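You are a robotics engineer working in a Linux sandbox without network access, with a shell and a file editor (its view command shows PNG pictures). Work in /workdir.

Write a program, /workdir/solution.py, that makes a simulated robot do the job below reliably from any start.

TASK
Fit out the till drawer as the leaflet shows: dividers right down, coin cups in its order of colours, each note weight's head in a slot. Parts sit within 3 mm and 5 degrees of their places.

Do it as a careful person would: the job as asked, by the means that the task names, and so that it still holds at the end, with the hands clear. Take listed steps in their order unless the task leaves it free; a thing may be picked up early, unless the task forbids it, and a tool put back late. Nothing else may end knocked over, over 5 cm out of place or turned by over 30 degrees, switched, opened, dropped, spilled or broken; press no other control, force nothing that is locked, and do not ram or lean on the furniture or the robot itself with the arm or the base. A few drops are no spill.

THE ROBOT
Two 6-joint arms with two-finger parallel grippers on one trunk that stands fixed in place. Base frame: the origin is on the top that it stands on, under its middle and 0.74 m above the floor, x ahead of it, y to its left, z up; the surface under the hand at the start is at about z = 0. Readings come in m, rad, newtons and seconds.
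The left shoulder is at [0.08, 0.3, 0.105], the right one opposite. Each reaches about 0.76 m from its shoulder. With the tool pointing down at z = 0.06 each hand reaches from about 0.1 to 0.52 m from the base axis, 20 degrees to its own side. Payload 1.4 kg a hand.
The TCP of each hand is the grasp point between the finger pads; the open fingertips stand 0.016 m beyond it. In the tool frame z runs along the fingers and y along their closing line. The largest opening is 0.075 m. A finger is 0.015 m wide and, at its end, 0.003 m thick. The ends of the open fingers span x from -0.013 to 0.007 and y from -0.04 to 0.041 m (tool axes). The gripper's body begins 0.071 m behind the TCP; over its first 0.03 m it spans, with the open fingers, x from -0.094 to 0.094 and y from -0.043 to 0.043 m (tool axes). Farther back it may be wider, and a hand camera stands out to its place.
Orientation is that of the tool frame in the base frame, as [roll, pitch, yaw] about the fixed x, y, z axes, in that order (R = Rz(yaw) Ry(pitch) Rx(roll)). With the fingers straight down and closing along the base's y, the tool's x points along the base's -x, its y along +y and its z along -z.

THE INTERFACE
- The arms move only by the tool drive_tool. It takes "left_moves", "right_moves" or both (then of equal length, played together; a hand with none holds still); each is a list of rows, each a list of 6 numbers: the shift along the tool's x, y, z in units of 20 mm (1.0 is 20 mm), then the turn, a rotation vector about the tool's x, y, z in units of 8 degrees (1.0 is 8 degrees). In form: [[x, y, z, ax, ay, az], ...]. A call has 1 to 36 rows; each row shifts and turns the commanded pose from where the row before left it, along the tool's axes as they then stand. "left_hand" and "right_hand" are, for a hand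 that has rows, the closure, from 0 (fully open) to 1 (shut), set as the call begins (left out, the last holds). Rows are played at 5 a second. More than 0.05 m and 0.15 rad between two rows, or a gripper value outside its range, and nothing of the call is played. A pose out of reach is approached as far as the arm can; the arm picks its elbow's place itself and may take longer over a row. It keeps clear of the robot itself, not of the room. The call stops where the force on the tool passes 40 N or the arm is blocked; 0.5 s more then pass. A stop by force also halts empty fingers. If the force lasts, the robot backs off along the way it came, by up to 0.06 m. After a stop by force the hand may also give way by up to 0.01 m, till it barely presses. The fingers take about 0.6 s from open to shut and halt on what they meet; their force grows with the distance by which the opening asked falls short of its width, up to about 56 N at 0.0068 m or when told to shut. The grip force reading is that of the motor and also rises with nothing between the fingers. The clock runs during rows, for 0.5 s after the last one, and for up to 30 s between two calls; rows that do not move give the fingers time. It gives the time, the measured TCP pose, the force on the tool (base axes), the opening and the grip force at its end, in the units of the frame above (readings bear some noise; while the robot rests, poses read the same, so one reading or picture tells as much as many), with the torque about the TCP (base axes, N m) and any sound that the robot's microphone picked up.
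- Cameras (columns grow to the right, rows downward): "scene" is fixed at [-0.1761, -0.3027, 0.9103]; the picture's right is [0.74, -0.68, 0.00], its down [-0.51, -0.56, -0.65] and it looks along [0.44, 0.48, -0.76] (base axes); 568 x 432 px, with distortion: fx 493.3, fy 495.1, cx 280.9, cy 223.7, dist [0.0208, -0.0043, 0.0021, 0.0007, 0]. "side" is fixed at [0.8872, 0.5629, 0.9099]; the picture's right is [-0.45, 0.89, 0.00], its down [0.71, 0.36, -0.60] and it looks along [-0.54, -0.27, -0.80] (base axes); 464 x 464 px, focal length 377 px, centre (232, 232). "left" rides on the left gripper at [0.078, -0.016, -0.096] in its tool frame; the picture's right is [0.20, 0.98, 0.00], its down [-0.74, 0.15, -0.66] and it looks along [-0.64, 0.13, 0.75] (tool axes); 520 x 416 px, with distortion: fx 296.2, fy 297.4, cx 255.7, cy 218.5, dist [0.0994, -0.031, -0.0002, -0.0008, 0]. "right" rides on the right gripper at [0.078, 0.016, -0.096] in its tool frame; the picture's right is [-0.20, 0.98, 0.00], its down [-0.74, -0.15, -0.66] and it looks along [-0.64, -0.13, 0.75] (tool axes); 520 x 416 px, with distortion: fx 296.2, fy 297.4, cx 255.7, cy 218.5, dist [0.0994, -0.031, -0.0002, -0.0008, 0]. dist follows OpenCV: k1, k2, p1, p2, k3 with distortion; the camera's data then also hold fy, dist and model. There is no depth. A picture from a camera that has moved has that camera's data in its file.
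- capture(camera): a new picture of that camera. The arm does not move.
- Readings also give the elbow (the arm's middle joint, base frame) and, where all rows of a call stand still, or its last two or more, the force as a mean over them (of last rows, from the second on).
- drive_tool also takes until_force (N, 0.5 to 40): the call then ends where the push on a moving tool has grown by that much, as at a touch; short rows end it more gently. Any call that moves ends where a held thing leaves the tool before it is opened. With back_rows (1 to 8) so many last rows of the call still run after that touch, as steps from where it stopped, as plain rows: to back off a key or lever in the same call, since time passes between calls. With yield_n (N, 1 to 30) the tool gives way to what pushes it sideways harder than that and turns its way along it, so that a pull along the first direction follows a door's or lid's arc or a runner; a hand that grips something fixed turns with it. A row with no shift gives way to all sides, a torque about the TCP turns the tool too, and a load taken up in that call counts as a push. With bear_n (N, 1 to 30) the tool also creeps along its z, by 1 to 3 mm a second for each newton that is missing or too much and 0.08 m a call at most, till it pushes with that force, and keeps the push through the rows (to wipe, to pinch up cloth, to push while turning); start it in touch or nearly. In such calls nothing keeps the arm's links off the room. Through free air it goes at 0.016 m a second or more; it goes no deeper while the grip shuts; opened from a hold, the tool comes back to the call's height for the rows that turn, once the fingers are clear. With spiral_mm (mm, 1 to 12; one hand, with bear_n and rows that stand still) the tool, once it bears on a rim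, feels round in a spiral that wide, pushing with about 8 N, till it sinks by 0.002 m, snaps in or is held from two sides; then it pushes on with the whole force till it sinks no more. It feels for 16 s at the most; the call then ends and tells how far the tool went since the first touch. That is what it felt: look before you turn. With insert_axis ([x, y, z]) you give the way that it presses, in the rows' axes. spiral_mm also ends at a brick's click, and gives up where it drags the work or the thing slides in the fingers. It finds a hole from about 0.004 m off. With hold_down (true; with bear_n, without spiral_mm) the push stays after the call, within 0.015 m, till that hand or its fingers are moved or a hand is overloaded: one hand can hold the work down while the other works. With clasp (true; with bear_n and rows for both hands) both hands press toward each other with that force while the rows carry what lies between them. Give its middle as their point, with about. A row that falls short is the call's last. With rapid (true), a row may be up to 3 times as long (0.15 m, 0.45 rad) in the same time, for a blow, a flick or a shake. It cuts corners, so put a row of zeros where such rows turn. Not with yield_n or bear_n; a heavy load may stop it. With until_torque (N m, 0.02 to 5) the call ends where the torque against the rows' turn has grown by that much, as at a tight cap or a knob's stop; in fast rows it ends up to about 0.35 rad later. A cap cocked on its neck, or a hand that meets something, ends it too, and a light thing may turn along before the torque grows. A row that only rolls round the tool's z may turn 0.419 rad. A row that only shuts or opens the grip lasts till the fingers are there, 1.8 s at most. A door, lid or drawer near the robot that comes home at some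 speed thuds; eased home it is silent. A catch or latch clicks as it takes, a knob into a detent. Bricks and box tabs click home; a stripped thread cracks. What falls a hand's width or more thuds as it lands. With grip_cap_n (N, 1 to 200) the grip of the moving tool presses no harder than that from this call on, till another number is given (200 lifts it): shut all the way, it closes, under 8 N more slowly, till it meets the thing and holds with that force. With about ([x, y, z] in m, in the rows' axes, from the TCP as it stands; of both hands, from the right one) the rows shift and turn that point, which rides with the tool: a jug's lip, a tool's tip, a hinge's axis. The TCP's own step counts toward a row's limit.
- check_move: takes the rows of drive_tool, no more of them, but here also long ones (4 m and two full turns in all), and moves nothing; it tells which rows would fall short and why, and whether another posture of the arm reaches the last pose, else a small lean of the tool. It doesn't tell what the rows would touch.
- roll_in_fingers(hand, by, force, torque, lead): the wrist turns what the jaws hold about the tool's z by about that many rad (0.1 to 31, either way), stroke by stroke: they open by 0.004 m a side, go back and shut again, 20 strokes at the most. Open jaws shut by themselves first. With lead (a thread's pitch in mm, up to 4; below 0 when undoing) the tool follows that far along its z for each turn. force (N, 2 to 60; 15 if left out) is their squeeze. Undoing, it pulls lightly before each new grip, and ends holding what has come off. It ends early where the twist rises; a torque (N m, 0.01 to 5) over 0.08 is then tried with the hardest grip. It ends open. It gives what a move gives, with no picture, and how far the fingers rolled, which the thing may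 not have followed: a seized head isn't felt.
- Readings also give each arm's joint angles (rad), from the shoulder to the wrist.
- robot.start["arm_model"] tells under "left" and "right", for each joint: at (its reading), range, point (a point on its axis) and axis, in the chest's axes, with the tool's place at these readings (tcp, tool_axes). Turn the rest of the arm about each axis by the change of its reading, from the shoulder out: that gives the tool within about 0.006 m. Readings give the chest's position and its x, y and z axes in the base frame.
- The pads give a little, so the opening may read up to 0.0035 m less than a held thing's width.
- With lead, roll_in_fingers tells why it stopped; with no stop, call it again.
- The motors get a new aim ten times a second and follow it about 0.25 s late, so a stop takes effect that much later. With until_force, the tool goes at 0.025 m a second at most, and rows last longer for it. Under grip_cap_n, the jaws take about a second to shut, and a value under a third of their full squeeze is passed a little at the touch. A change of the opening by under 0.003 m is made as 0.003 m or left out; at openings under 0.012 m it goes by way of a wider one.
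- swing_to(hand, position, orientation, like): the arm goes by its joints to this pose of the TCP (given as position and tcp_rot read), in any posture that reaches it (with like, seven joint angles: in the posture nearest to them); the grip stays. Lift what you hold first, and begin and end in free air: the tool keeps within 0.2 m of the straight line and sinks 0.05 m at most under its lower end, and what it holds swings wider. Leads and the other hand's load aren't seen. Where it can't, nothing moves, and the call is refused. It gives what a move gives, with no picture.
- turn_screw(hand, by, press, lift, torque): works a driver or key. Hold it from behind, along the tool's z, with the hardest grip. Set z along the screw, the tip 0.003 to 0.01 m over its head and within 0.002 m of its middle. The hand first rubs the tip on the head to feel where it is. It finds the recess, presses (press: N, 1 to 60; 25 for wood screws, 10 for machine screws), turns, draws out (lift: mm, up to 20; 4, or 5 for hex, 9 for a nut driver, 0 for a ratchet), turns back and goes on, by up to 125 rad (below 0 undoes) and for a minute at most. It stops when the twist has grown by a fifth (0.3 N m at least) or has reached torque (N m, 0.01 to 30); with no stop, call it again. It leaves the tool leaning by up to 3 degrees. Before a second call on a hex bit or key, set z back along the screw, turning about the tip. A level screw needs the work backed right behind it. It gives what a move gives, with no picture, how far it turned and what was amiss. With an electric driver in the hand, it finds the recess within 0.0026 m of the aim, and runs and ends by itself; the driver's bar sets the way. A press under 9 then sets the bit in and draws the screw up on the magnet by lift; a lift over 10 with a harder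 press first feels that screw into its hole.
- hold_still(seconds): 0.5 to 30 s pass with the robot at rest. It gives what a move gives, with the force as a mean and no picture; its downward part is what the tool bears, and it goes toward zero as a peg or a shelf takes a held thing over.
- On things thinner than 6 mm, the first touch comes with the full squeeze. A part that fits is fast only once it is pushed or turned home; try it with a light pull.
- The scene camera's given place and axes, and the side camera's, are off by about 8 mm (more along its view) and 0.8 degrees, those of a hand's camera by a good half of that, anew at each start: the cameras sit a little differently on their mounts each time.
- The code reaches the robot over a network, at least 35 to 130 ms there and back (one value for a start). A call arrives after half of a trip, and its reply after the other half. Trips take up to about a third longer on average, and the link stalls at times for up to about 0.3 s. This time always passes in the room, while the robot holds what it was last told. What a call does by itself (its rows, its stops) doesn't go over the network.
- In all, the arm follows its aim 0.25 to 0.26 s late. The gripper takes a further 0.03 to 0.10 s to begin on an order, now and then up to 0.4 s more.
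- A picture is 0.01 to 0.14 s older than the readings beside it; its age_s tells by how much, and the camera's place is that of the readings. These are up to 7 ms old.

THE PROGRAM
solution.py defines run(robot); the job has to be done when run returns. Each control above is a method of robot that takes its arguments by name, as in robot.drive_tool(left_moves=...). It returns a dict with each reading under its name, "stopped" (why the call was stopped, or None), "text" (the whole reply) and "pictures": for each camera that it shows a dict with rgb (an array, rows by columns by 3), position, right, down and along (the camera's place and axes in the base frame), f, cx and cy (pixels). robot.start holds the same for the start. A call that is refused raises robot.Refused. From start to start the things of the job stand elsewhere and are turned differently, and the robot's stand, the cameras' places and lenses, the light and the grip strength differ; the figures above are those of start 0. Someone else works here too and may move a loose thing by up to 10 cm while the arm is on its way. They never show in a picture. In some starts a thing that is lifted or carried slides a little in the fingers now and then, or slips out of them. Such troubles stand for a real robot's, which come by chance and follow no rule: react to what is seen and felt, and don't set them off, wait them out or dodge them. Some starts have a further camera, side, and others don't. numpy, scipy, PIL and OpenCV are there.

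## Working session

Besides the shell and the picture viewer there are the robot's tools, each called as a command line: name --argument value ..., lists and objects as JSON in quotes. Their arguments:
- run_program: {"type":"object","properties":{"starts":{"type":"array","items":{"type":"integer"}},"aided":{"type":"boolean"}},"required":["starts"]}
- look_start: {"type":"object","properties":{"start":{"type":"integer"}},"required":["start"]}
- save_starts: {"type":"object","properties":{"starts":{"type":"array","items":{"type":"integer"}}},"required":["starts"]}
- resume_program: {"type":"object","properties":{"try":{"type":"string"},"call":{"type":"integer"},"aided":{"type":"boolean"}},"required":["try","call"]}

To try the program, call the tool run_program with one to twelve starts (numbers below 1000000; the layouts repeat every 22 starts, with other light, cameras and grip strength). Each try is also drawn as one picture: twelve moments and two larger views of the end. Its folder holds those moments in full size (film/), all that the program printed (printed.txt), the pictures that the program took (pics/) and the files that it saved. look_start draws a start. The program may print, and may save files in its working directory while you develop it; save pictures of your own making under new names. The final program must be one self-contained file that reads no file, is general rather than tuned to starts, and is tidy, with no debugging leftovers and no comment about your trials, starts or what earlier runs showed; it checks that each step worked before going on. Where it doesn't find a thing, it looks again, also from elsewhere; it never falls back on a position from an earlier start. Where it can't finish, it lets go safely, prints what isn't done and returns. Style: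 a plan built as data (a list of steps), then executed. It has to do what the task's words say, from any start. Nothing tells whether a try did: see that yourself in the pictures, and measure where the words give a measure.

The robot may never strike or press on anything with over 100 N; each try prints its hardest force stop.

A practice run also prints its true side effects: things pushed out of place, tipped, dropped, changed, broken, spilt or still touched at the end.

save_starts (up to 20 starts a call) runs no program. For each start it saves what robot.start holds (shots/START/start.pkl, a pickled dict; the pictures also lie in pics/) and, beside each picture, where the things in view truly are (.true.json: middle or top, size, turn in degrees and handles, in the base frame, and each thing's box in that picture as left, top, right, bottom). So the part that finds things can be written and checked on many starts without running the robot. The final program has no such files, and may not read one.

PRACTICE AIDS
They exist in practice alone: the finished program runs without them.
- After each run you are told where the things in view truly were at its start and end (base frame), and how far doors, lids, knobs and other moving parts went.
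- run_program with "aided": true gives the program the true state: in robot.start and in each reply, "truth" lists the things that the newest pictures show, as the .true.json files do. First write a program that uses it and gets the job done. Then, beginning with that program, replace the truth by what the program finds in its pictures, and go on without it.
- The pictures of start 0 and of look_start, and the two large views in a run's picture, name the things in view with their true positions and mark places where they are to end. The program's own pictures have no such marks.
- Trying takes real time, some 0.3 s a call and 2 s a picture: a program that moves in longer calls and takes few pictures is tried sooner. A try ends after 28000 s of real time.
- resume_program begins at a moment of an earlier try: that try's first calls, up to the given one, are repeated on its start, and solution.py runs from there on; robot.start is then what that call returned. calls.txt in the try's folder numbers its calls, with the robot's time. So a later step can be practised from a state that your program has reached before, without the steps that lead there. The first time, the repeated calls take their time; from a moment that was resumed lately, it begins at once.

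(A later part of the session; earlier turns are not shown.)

View /workdir/dev/m.png

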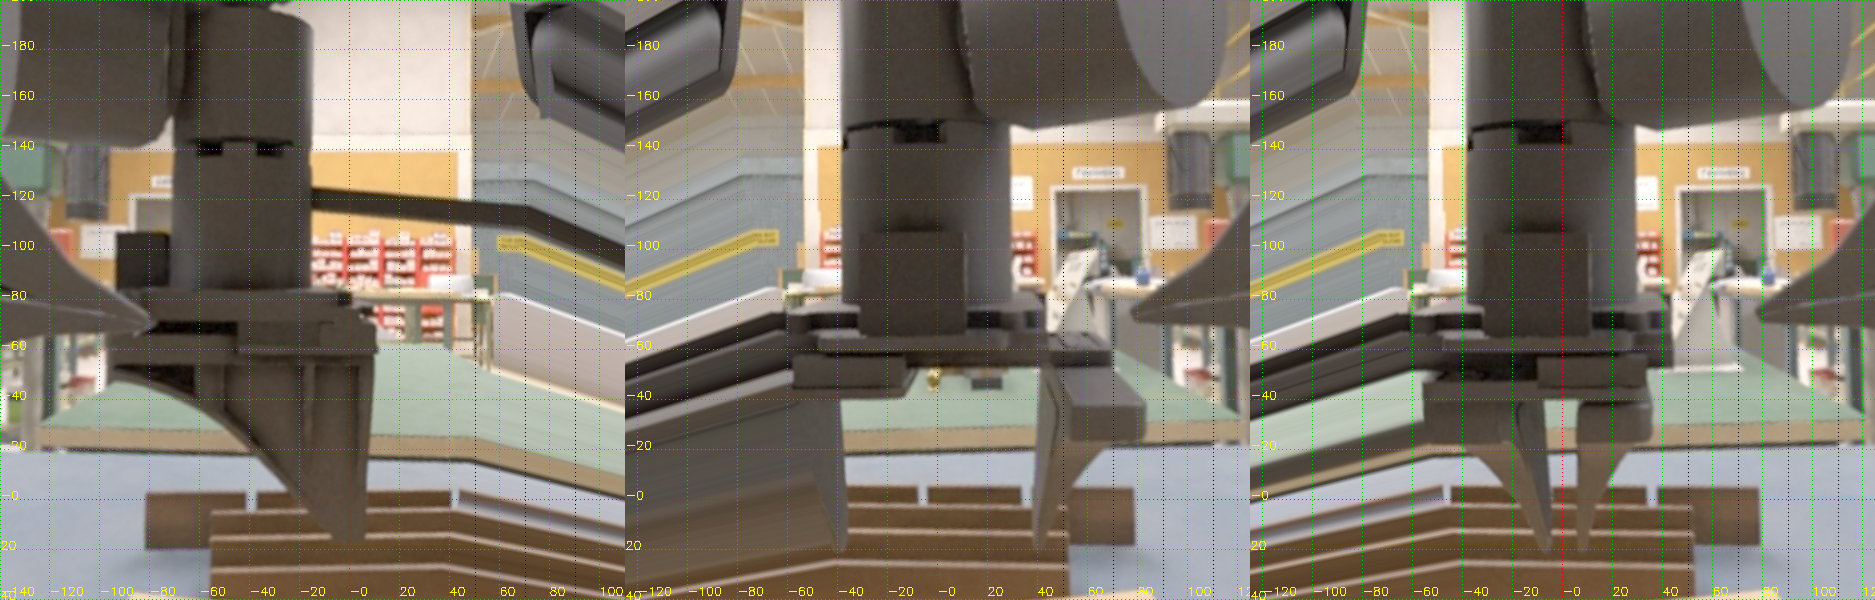

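```bash
mkdir -p /workdir/src; cd /workdir
cat > src/a_geometry.py <<'E'
"""Fit out the till drawer: dividers, coin cups and note weights, as the leaflet shows.

The arms are soft and their readings are off by degrees, so all fine work is guided by the
hand cameras.  Edge models of the parts are fitted to every picture, and one Kalman filter
keeps the poses of the parts, the errors of the arms and the places of the cameras.
Lengths are in metres and angles in radians; poses are 4 x 4 matrices.
"""
import itertools
from collections import namedtuple

import cv2
import numpy as np
from scipy.spatial.transform import Rotation

MM = 1e-3
DEG = np.pi / 180
HANDS = ("left", "right")


class Trouble(Exception):
    """A step did not work."""


# ---------------------------------------------------------------- poses

def pose(position=(0, 0, 0), turn=(0, 0, 0)):
    """The pose with this position and this rotation vector."""
    matrix = np.eye(4)
    matrix[:3, :3] = cv2.Rodrigues(np.array(turn, float))[0]
    matrix[:3, 3] = position
    return matrix


def flat_pose(x, y, yaw=0.0, z=0.0):
    return pose((x, y, z), (0, 0, yaw))


def pose_of(rotation, position):
    matrix = np.eye(4)
    matrix[:3, :3] = Rotation.from_matrix(rotation).as_matrix()
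    matrix[:3, 3] = position
    return matrix


def inverse(matrix):
    out = np.zeros_like(matrix)
    back = np.swapaxes(matrix[..., :3, :3], -1, -2)
    out[..., :3, :3] = back
    out[..., :3, 3] = -(back @ matrix[..., :3, 3:])[..., 0]
    out[..., 3, 3] = 1
    return out


def carry(matrix, points):
    """The points, given in the pose's own frame, in the frame outside it."""
    return np.asarray(points) @ matrix[:3, :3].T + matrix[:3, 3]


def from_twist(twist):
    return pose(twist[:3], twist[3:])


def to_twist(matrix):
    return np.r_[matrix[:3, 3], Rotation.from_matrix(matrix[:3, :3]).as_rotvec()]


def adjoint(matrix):
    """Takes a small shift and turn from the pose's own frame to the frame outside it."""
    out = np.zeros((6, 6))
    out[:3, :3] = out[3:, 3:] = matrix[:3, :3]
    out[:3, 3:] = np.cross(matrix[:3, 3], matrix[:3, :3].T).T
    return out


def turns(axis, angles):
    """Rotation matrices about one coordinate axis, for an array of angles."""
    angles = np.asarray(angles, float)
    out = np.zeros(angles.shape + (3, 3))
    i, j = (axis + 1) % 3, (axis + 2) % 3
    out[..., axis, axis] = 1
    out[..., i, i] = out[..., j, j] = np.cos(angles)
    out[..., j, i] = np.sin(angles)
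    out[..., i, j] = -np.sin(angles)
    return out


def yaw_of(matrix):
    return np.arctan2(matrix[1, 0], matrix[0, 0])


def wrap(angle):
    return (angle + np.pi) % (2 * np.pi) - np.pi


def unit(vector):
    return vector / (np.linalg.norm(vector, axis=-1, keepdims=True) + 1e-12)


def lifted(matrix, height):
    out = np.array(matrix)
    out[..., 2, 3] += height
    return out

E
cat > src/c_kinematics.py <<'E'

# ---------------------------------------------------------------- the arms' kinematics

JOINTS = [0, 1, 3, 4, 5, 6]          # the third of the seven readings is no joint
LINK_MASSES = (1.5, 1.0, 0.5, 0.4, 0.9)
Frames = namedtuple("Frames", "tool points axes link")


class Chain:
    """One arm: base yaw, three pitch joints, wrist yaw and roll.  Works on arrays of postures."""

    def __init__(self, start, hand):
        model = start["arm_model"][hand]
        at = np.array(model["at"])[JOINTS]
        points = np.array(model["point"])[JOINTS] + start["chest position"]
        axes = unit(np.array(model["axis"])[JOINTS])
        self.limits = np.array(model["range"])[JOINTS]
        self.sense = np.sign(axes[0, 2])
        self.base = np.array([points[0, 0], points[0, 1], points[1, 2]])
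        self.reach_out = np.linalg.norm(points[1] - self.base)
        upper, fore = points[2] - points[1], points[3] - points[2]
        self.upper, self.fore = np.linalg.norm(upper), np.linalg.norm(fore)
        self.bend = at[2] - np.arccos(unit(upper) @ unit(fore))
        along = unit(np.cross(axes[4], axes[3])) * -self.sense
        self.wrist = (points[4] - points[3]) @ along
        tcp = np.array(model["tcp"]) + start["chest position"]
        self.tip = np.array(model["tool_axes"]) @ (tcp - points[3] - self.wrist * along)
        self.tip[1] = 0

    def frames(self, q):
        """The tool's pose, a point and the axis of each joint, and the axes of the wrist link."""
        q = np.asarray(q, float)
        heading = turns(2, self.sense * q[..., 0])
        out, across, up = heading[..., 0], heading[..., 1], heading[..., 2]

        def leaning(angle):
            return np.sin(angle)[..., None] * out + np.cos(angle)[..., None] * up

        shoulder = self.base + self.reach_out * out
        elbow = shoulder + self.upper * leaning(q[..., 1])
        wrist = elbow + self.fore * leaning(q[..., 1] + q[..., 2] - self.bend)
        link = heading @ turns(1, q[..., 1:4].sum(-1))
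        centre = wrist + self.wrist * link[..., 2]
        hand = link @ turns(0, self.sense * (q[..., 4] - np.pi / 2)) @ turns(2, self.sense * q[..., 5])
        tool = np.zeros(q.shape[:-1] + (4, 4))
        tool[..., :3, :3], tool[..., :3, 3], tool[..., 3, 3] = hand, centre + hand @ self.tip, 1
        points = np.stack([self.base + 0 * out, shoulder, elbow, wrist, centre, centre], -2)
        axes = np.stack([self.sense * up, across, across, across,
                         self.sense * link[..., 0], self.sense * hand[..., 2]], -2)
        return Frames(tool, points, axes, link)

    def tool(self, q):
        return self.frames(q).tool

    def solve(self, tool):
        """The postures for these tool poses; NaN where the arm is too short."""
        centre = tool[..., :3, 3] - tool[..., :3, :3] @ self.tip - self.base
        yaw = np.arctan2(centre[..., 1], centre[..., 0])
        local = turns(2, -yaw) @ tool[..., :3, :3]
        pitch = np.arctan2(local[..., 0, 2], local[..., 2, 2]) % (2 * np.pi)
        out = np.hypot(centre[..., 0], centre[..., 1]) - self.reach_out - self.wrist * np.sin(pitch)
        up = centre[..., 2] - self.wrist * np.cos(pitch)
        cosine = (out ** 2 + up ** 2 - self.upper ** 2 - self.fore ** 2) / (2 * self.upper * self.fore)
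        knee = np.where(np.abs(cosine) < 1, np.arccos(np.clip(cosine, -1, 1)), np.nan)
        shoulder = np.arctan2(out, up) - np.arctan2(self.fore * np.sin(knee), self.upper + self.fore * cosine)
        elbow = knee + self.bend
        return np.stack([self.sense * yaw, shoulder, elbow, pitch - shoulder - elbow,
                         np.pi / 2 - self.sense * np.arcsin(np.clip(local[..., 1, 2], -1, 1)),
                         self.sense * np.arctan2(local[..., 1, 0], local[..., 1, 1])], -1)

    def jacobian(self, q):
        """The tool's shift and turn, in its own axes, for a small turn of each joint."""
        frames = self.frames(q)
        back = frames.tool[:3, :3].T
        return np.vstack([back @ np.cross(frames.axes, frames.tool[:3, 3] - frames.points).T,
                          back @ frames.axes.T])

    def load(self, q):
        """The torque of the arm's own weight on each joint."""
        frames = self.frames(q)
        joints = frames.points
        palm = frames.tool[..., :3, 3] + frames.tool[..., :3, :3] @ np.array([-0.03, 0, -0.1])
        middles = [(joints[..., i, :] + joints[..., i + 1, :]) / 2 for i in (1, 2, 3)]
        torque = np.zeros(np.shape(q))
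        for last, (mass, middle) in enumerate(zip(LINK_MASSES, middles + [joints[..., 4, :], palm]), 2):
            moments = np.cross(middle[..., None, :] - joints[..., :last, :], [0, 0, -9.81 * mass])
            torque[..., :last] += (moments * frames.axes[..., :last, :]).sum(-1)
        return torque

    def margin(self, q):
        """How far the postures are from the joints' ends and from a straight elbow."""
        room = np.minimum(q - self.limits[:, 0], self.limits[:, 1] - q).min(-1)
        return np.nan_to_num(np.minimum(room, (q[..., 2] - self.bend - 0.25) / 2), nan=-1.0)

E
cat > build.sh <<'E'
#!/bin/bash
cd /workdir; cat src/*.py "$@" > solution.py; cp solution.py dev/sol.py
E
chmod +x build.sh; ./build.sh; cd dev; cat > t.py <<'E'
from sol import *
import pickle
np.set_printoptions(precision=4,suppress=True,linewidth=170)
for s in (0,3,21):
  st=pickle.load(open(f'/workdir/shots/{s}/start.pkl','rb'))
  for h in HANDS:
    c=Chain(st,h); at=np.array(st['arm_model'][h]['at'])[JOINTS]; T=c.tool(at)
    p=st['pictures'][h]; C=pose_of(np.array([p['right'],p['down'],p['along']]).T,p['position'])
    print(c.base,np.array([c.reach_out,c.upper,c.fore,c.bend,c.wrist]),c.tip,(T[:3,3]-st[h+'_position'])*1e3,np.abs(c.solve(T)-at).max()<1e-9,to_twist(inverse(T)@C))
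st,log=pickle.load(open('/workdir/runs/009_start11/log.pkl','rb'))
for h in HANDS:
    c=Chain(st,h); E=[];Q=[]
    for l in log:
        if l['h']!=h: continue
        r=l['r']; T=pose_of(Rotation.from_euler('xyz',r[h+'_tcp_rot']).as_matrix(),r[h+'_position'])
        p=l['pic']; C=pose_of(np.array([p['right'],p['down'],p['along']]).T,p['position'])
        E.append(to_twist(inverse(T)@C)); Q.append(c.solve(T)-np.array(r[h+'_joint angles'])[JOINTS])
    print(np.mean(E,0),np.std(E,0)*1e3,np.mean(Q,0)*1e3,np.std(Q,0)*1e3)
E
python3 t.py
```

```text
[0.06   0.3002 0.1049] [ 0.02    0.2641  0.2522  0.2402 -0.0741] [0.044  0.     0.1663] [  0.9442   0.308  148.1944] True [ 0.0779 -0.0147  0.0512 -0.5998 -0.4896  1.3058]
[ 0.06   -0.2998  0.1049] [ 0.02    0.264   0.2523  0.2401 -0.074 ] [0.0441 0.     0.1663] [  1.9108   0.2867 147.7056] True [ 0.0789  0.0131  0.0523 -0.5154 -0.634   1.6916]
[0.0598 0.3    0.105 ] [ 0.02    0.2641  0.2522  0.2402 -0.074 ] [0.044  0.     0.1663] [  1.166    1.3182 148.0854] True [ 0.0766 -0.0174  0.0514 -0.6006 -0.4882  1.3047]
[ 0.0598 -0.3     0.105 ] [ 0.02    0.264   0.2522  0.2406 -0.074 ] [0.0439 0.     0.1663] [  1.1569   0.0596 148.0797] True [ 0.0787  0.0135  0.0524 -0.5161 -0.6321  1.6913]
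[0.06   0.2998 0.105 ] [ 0.0199  0.2641  0.2523  0.24   -0.074 ] [0.044  0.     0.1663] [ -0.2084  -0.4974 148.0788] True [ 0.0771 -0.017   0.0514 -0.5988 -0.4873  1.3036]
[ 0.06   -0.3002  0.105 ] [ 0.02    0.2641  0.2522  0.2404 -0.074 ] [0.0439 0.     0.1663] [  1.4413  -0.1177 148.0402] True [ 0.0787  0.0142  0.0523 -0.5142 -0.6321  1.6891]
[ 0.0781 -0.0166 -0.0965 -0.599  -0.487   1.3039] [0.1497 0.2043 0.108  1.2643 1.2328 0.8564] [  -0.3308  214.4548  341.3138 -556.2531   -0.053    -0.0001] [  0.6961  77.0904 100.0846  77.9575   0.8159   0.8136]
[ 0.0788  0.0154 -0.0956 -0.5157 -0.6319  1.6909] [0.139  0.1742 0.1369 1.2574 1.2174 0.6476] [  -0.2496  227.2904  306.0214 -532.9341   -0.0534   -0.0347] [  0.7088 105.2153 157.0106  86.9088   0.8889   1.0593]
```

```bash
cd /workdir; ls -la . src dev runs | head -100; cat build.sh
```

```text
.:
total 48
drwxr-xr-x  8 agent agent 4096 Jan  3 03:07 .
drwxr-xr-x 22 root  root  4096 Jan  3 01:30 ..
-rwxr-xr-x  1 agent agent   84 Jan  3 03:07 build.sh
drwxr-xr-x  2 agent agent 4096 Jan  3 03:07 dev
drwxr-xr-x  2 agent agent 4096 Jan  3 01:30 pics
drwxr-xr-x  9 agent agent 4096 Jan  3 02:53 runs
drwxr-xr-x 42 agent agent 4096 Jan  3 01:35 shots
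-rw-r--r--  1 agent agent 7901 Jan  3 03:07 solution.py
drwxr-xr-x  2 agent agent 4096 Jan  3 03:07 src
drwxr-xr-x  3 agent agent 4096 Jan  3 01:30 start0

dev:
total 18644
drwxr-xr-x 2 agent agent    4096 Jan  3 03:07 .
drwxr-xr-x 8 agent agent    4096 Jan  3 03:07 ..
-rw-r--r-- 1 agent agent    1175 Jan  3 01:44 ba.py
-rw-r--r-- 1 agent agent   38304 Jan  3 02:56 cal1.pkl
-rw-r--r-- 1 agent agent     748 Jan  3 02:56 cal1.py
-rw-r--r-- 1 agent agent    1412 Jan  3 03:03 cal2.py
-rw-r--r-- 1 agent agent    1804 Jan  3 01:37 exp1.py
-rw-r--r-- 1 agent agent    1935 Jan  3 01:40 exp2.py
-rw-r--r-- 1 agent agent     735 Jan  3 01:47 exp3.py
-rw-r--r-- 1 agent agent    1337 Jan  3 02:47 exp4.py
-rw-r--r-- 1 agent agent    2221 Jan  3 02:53 exp5.py
-rw-r--r-- 1 agent agent    1396 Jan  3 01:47 explib.py
-rw-r--r-- 1 agent agent     584 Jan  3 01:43 fit1.py
-rw-r--r-- 1 agent agent     783 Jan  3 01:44 fit2.py
-rw-r--r-- 1 agent agent    1060 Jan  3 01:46 fit3.py
-rw-r--r-- 1 agent agent   85676 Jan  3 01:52 id1.pkl
-rw-r--r-- 1 agent agent    1229 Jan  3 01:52 id1.py
-rw-r--r-- 1 agent agent    1037 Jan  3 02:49 id2.py
-rw-r--r-- 1 agent agent    1960 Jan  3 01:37 kin.py
-rw-r--r-- 1 agent agent     459 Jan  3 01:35 lay.py
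-rw-r--r-- 1 agent agent     666 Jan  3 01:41 lm.py
-rw-r--r-- 1 agent agent 1356686 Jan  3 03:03 m.png
-rw-r--r-- 1 agent agent 2425833 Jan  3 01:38 m2.png
-rw-r--r-- 1 agent agent    2630 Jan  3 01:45 models0.py
-rw-r--r-- 1 agent agent     616 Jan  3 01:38 mont.py
-rw-r--r-- 1 agent agent    2474 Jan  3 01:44 p1.pkl
-rw-r--r-- 1 agent agent     942 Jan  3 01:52 plot.py
-rw-r--r-- 1 agent agent     685 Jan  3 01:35 sheet.py
-rw-r--r-- 1 agent agent 4564813 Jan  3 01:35 sheet0.png
-rw-r--r-- 1 agent agent 4572489 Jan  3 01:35 sheet12.png
-rw-r--r-- 1 agent agent 4411769 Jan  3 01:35 sheet24.png
-rw-r--r-- 1 agent agent 1495979 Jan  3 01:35 sheet36.png
-rw-r--r-- 1 agent agent    7901 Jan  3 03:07 sol.py
-rw-r--r-- 1 agent agent    1060 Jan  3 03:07 t.py
-rw-r--r-- 1 agent agent    7505 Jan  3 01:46 vis0.py

runs:
total 36
drwxr-xr-x 9 agent agent 4096 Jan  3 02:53 .
drwxr-xr-x 8 agent agent 4096 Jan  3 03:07 ..
drwxr-xr-x 3 agent agent 4096 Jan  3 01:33 002_start1
drwxr-xr-x 4 agent agent 4096 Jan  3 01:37 004_start0
drwxr-xr-x 4 agent agent 4096 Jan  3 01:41 005_start0
drwxr-xr-x 4 agent agent 4096 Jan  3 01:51 006_start0
drwxr-xr-x 4 agent agent 4096 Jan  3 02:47 007_start1
drwxr-xr-x 4 agent agent 4096 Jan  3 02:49 008_start1
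drwxr-xr-x 4 agent agent 4096 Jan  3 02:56 009_start11

src:
total 20
drwxr-xr-x 2 agent agent 4096 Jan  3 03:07 .
drwxr-xr-x 8 agent agent 4096 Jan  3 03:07 ..
-rw-r--r-- 1 agent agent 2813 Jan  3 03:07 a_geometry.py
-rw-r--r-- 1 agent agent 5088 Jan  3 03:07 c_kinematics.py
#!/bin/bash
cd /workdir; cat src/*.py "$@" > solution.py; cp solution.py dev/sol.py
```

```bash
cd /workdir; cat src/a_geometry.py src/c_kinematics.py; cat dev/t.py
```

```text
"""Fit out the till drawer: dividers, coin cups and note weights, as the leaflet shows.

The arms are soft and their readings are off by degrees, so all fine work is guided by the
hand cameras.  Edge models of the parts are fitted to every picture, and one Kalman filter
keeps the poses of the parts, the errors of the arms and the places of the cameras.
Lengths are in metres and angles in radians; poses are 4 x 4 matrices.
"""
import itertools
from collections import namedtuple

import cv2
import numpy as np
from scipy.spatial.transform import Rotation

MM = 1e-3
DEG = np.pi / 180
HANDS = ("left", "right")


class Trouble(Exception):
    """A step did not work."""


# ---------------------------------------------------------------- poses

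def pose(position=(0, 0, 0), turn=(0, 0, 0)):
    """The pose with this position and this rotation vector."""
    matrix = np.eye(4)
    matrix[:3, :3] = cv2.Rodrigues(np.array(turn, float))[0]
    matrix[:3, 3] = position
    return matrix


def flat_pose(x, y, yaw=0.0, z=0.0):
    return pose((x, y, z), (0, 0, yaw))


def pose_of(rotation, position):
    matrix = np.eye(4)
    matrix[:3, :3] = Rotation.from_matrix(rotation).as_matrix()
    matrix[:3, 3] = position
    return matrix


def inverse(matrix):
    out = np.zeros_like(matrix)
    back = np.swapaxes(matrix[..., :3, :3], -1, -2)
    out[..., :3, :3] = back
    out[..., :3, 3] = -(back @ matrix[..., :3, 3:])[..., 0]
    out[..., 3, 3] = 1
    return out


def carry(matrix, points):
    """The points, given in the pose's own frame, in the frame outside it."""
    return np.asarray(points) @ matrix[:3, :3].T + matrix[:3, 3]


def from_twist(twist):
    return pose(twist[:3], twist[3:])


def to_twist(matrix):
    return np.r_[matrix[:3, 3], Rotation.from_matrix(matrix[:3, :3]).as_rotvec()]


def adjoint(matrix):
    """Takes a small shift and turn from the pose's own frame to the frame outside it."""
    out = np.zeros((6, 6))
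    out[:3, :3] = out[3:, 3:] = matrix[:3, :3]
    out[:3, 3:] = np.cross(matrix[:3, 3], matrix[:3, :3].T).T
    return out


def turns(axis, angles):
    """Rotation matrices about one coordinate axis, for an array of angles."""
    angles = np.asarray(angles, float)
    out = np.zeros(angles.shape + (3, 3))
    i, j = (axis + 1) % 3, (axis + 2) % 3
    out[..., axis, axis] = 1
    out[..., i, i] = out[..., j, j] = np.cos(angles)
    out[..., j, i] = np.sin(angles)
    out[..., i, j] = -np.sin(angles)
    return out


def yaw_of(matrix):
    return np.arctan2(matrix[1, 0], matrix[0, 0])


def wrap(angle):
    return (angle + np.pi) % (2 * np.pi) - np.pi


def unit(vector):
    return vector / (np.linalg.norm(vector, axis=-1, keepdims=True) + 1e-12)


def lifted(matrix, height):
    out = np.array(matrix)
    out[..., 2, 3] += height
    return out


# ---------------------------------------------------------------- the arms' kinematics

JOINTS = [0, 1, 3, 4, 5, 6]          # the third of the seven readings is no joint
LINK_MASSES = (1.5, 1.0, 0.5, 0.4, 0.9)
Frames = namedtuple("Frames", "tool points axes link")


class Chain:
    """One arm: base yaw, three pitch joints, wrist yaw and roll.  Works on arrays of postures."""

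    def __init__(self, start, hand):
        model = start["arm_model"][hand]
        at = np.array(model["at"])[JOINTS]
        points = np.array(model["point"])[JOINTS] + start["chest position"]
        axes = unit(np.array(model["axis"])[JOINTS])
        self.limits = np.array(model["range"])[JOINTS]
        self.sense = np.sign(axes[0, 2])
        self.base = np.array([points[0, 0], points[0, 1], points[1, 2]])
        self.reach_out = np.linalg.norm(points[1] - self.base)
        upper, fore = points[2] - points[1], points[3] - points[2]
        self.upper, self.fore = np.linalg.norm(upper), np.linalg.norm(fore)
        self.bend = at[2] - np.arccos(unit(upper) @ unit(fore))
        along = unit(np.cross(axes[4], axes[3])) * -self.sense
        self.wrist = (points[4] - points[3]) @ along
        tcp = np.array(model["tcp"]) + start["chest position"]
        self.tip = np.array(model["tool_axes"]) @ (tcp - points[3] - self.wrist * along)
        self.tip[1] = 0

    def frames(self, q):
        """The tool's pose, a point and the axis of each joint, and the axes of the wrist link."""
        q = np.asarray(q, float)
        heading = turns(2, self.sense * q[..., 0])
        out, across, up = heading[..., 0], heading[..., 1], heading[..., 2]

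        def leaning(angle):
            return np.sin(angle)[..., None] * out + np.cos(angle)[..., None] * up

        shoulder = self.base + self.reach_out * out
        elbow = shoulder + self.upper * leaning(q[..., 1])
        wrist = elbow + self.fore * leaning(q[..., 1] + q[..., 2] - self.bend)
        link = heading @ turns(1, q[..., 1:4].sum(-1))
        centre = wrist + self.wrist * link[..., 2]
        hand = link @ turns(0, self.sense * (q[..., 4] - np.pi / 2)) @ turns(2, self.sense * q[..., 5])
        tool = np.zeros(q.shape[:-1] + (4, 4))
        tool[..., :3, :3], tool[..., :3, 3], tool[..., 3, 3] = hand, centre + hand @ self.tip, 1
        points = np.stack([self.base + 0 * out, shoulder, elbow, wrist, centre, centre], -2)
        axes = np.stack([self.sense * up, across, across, across,
                         self.sense * link[..., 0], self.sense * hand[..., 2]], -2)
        return Frames(tool, points, axes, link)

    def tool(self, q):
        return self.frames(q).tool

    def solve(self, tool):
        """The postures for these tool poses; NaN where the arm is too short."""
        centre = tool[..., :3, 3] - tool[..., :3, :3] @ self.tip - self.base
        yaw = np.arctan2(centre[..., 1], centre[..., 0])
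        local = turns(2, -yaw) @ tool[..., :3, :3]
        pitch = np.arctan2(local[..., 0, 2], local[..., 2, 2]) % (2 * np.pi)
        out = np.hypot(centre[..., 0], centre[..., 1]) - self.reach_out - self.wrist * np.sin(pitch)
        up = centre[..., 2] - self.wrist * np.cos(pitch)
        cosine = (out ** 2 + up ** 2 - self.upper ** 2 - self.fore ** 2) / (2 * self.upper * self.fore)
        knee = np.where(np.abs(cosine) < 1, np.arccos(np.clip(cosine, -1, 1)), np.nan)
        shoulder = np.arctan2(out, up) - np.arctan2(self.fore * np.sin(knee), self.upper + self.fore * cosine)
        elbow = knee + self.bend
        return np.stack([self.sense * yaw, shoulder, elbow, pitch - shoulder - elbow,
                         np.pi / 2 - self.sense * np.arcsin(np.clip(local[..., 1, 2], -1, 1)),
                         self.sense * np.arctan2(local[..., 1, 0], local[..., 1, 1])], -1)

    def jacobian(self, q):
        """The tool's shift and turn, in its own axes, for a small turn of each joint."""
        frames = self.frames(q)
        back = frames.tool[:3, :3].T
        return np.vstack([back @ np.cross(frames.axes, frames.tool[:3, 3] - frames.points).T,
                          back @ frames.axes.T])

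    def load(self, q):
        """The torque of the arm's own weight on each joint."""
        frames = self.frames(q)
        joints = frames.points
        palm = frames.tool[..., :3, 3] + frames.tool[..., :3, :3] @ np.array([-0.03, 0, -0.1])
        middles = [(joints[..., i, :] + joints[..., i + 1, :]) / 2 for i in (1, 2, 3)]
        torque = np.zeros(np.shape(q))
        for last, (mass, middle) in enumerate(zip(LINK_MASSES, middles + [joints[..., 4, :], palm]), 2):
            moments = np.cross(middle[..., None, :] - joints[..., :last, :], [0, 0, -9.81 * mass])
            torque[..., :last] += (moments * frames.axes[..., :last, :]).sum(-1)
        return torque

    def margin(self, q):
        """How far the postures are from the joints' ends and from a straight elbow."""
        room = np.minimum(q - self.limits[:, 0], self.limits[:, 1] - q).min(-1)
        return np.nan_to_num(np.minimum(room, (q[..., 2] - self.bend - 0.25) / 2), nan=-1.0)

from sol import *
import pickle
np.set_printoptions(precision=4,suppress=True,linewidth=170)
for s in (0,3,21):
  st=pickle.load(open(f'/workdir/shots/{s}/start.pkl','rb'))
  for h in HANDS:
    c=Chain(st,h); at=np.array(st['arm_model'][h]['at'])[JOINTS]; T=c.tool(at)
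    p=st['pictures'][h]; C=pose_of(np.array([p['right'],p['down'],p['along']]).T,p['position'])
    print(c.base,np.array([c.reach_out,c.upper,c.fore,c.bend,c.wrist]),c.tip,(T[:3,3]-st[h+'_position'])*1e3,np.abs(c.solve(T)-at).max()<1e-9,to_twist(inverse(T)@C))
st,log=pickle.load(open('/workdir/runs/009_start11/log.pkl','rb'))
for h in HANDS:
    c=Chain(st,h); E=[];Q=[]
    for l in log:
        if l['h']!=h: continue
        r=l['r']; T=pose_of(Rotation.from_euler('xyz',r[h+'_tcp_rot']).as_matrix(),r[h+'_position'])
        p=l['pic']; C=pose_of(np.array([p['right'],p['down'],p['along']]).T,p['position'])
        E.append(to_twist(inverse(T)@C)); Q.append(c.solve(T)-np.array(r[h+'_joint angles'])[JOINTS])
    print(np.mean(E,0),np.std(E,0)*1e3,np.mean(Q,0)*1e3,np.std(Q,0)*1e3)
```

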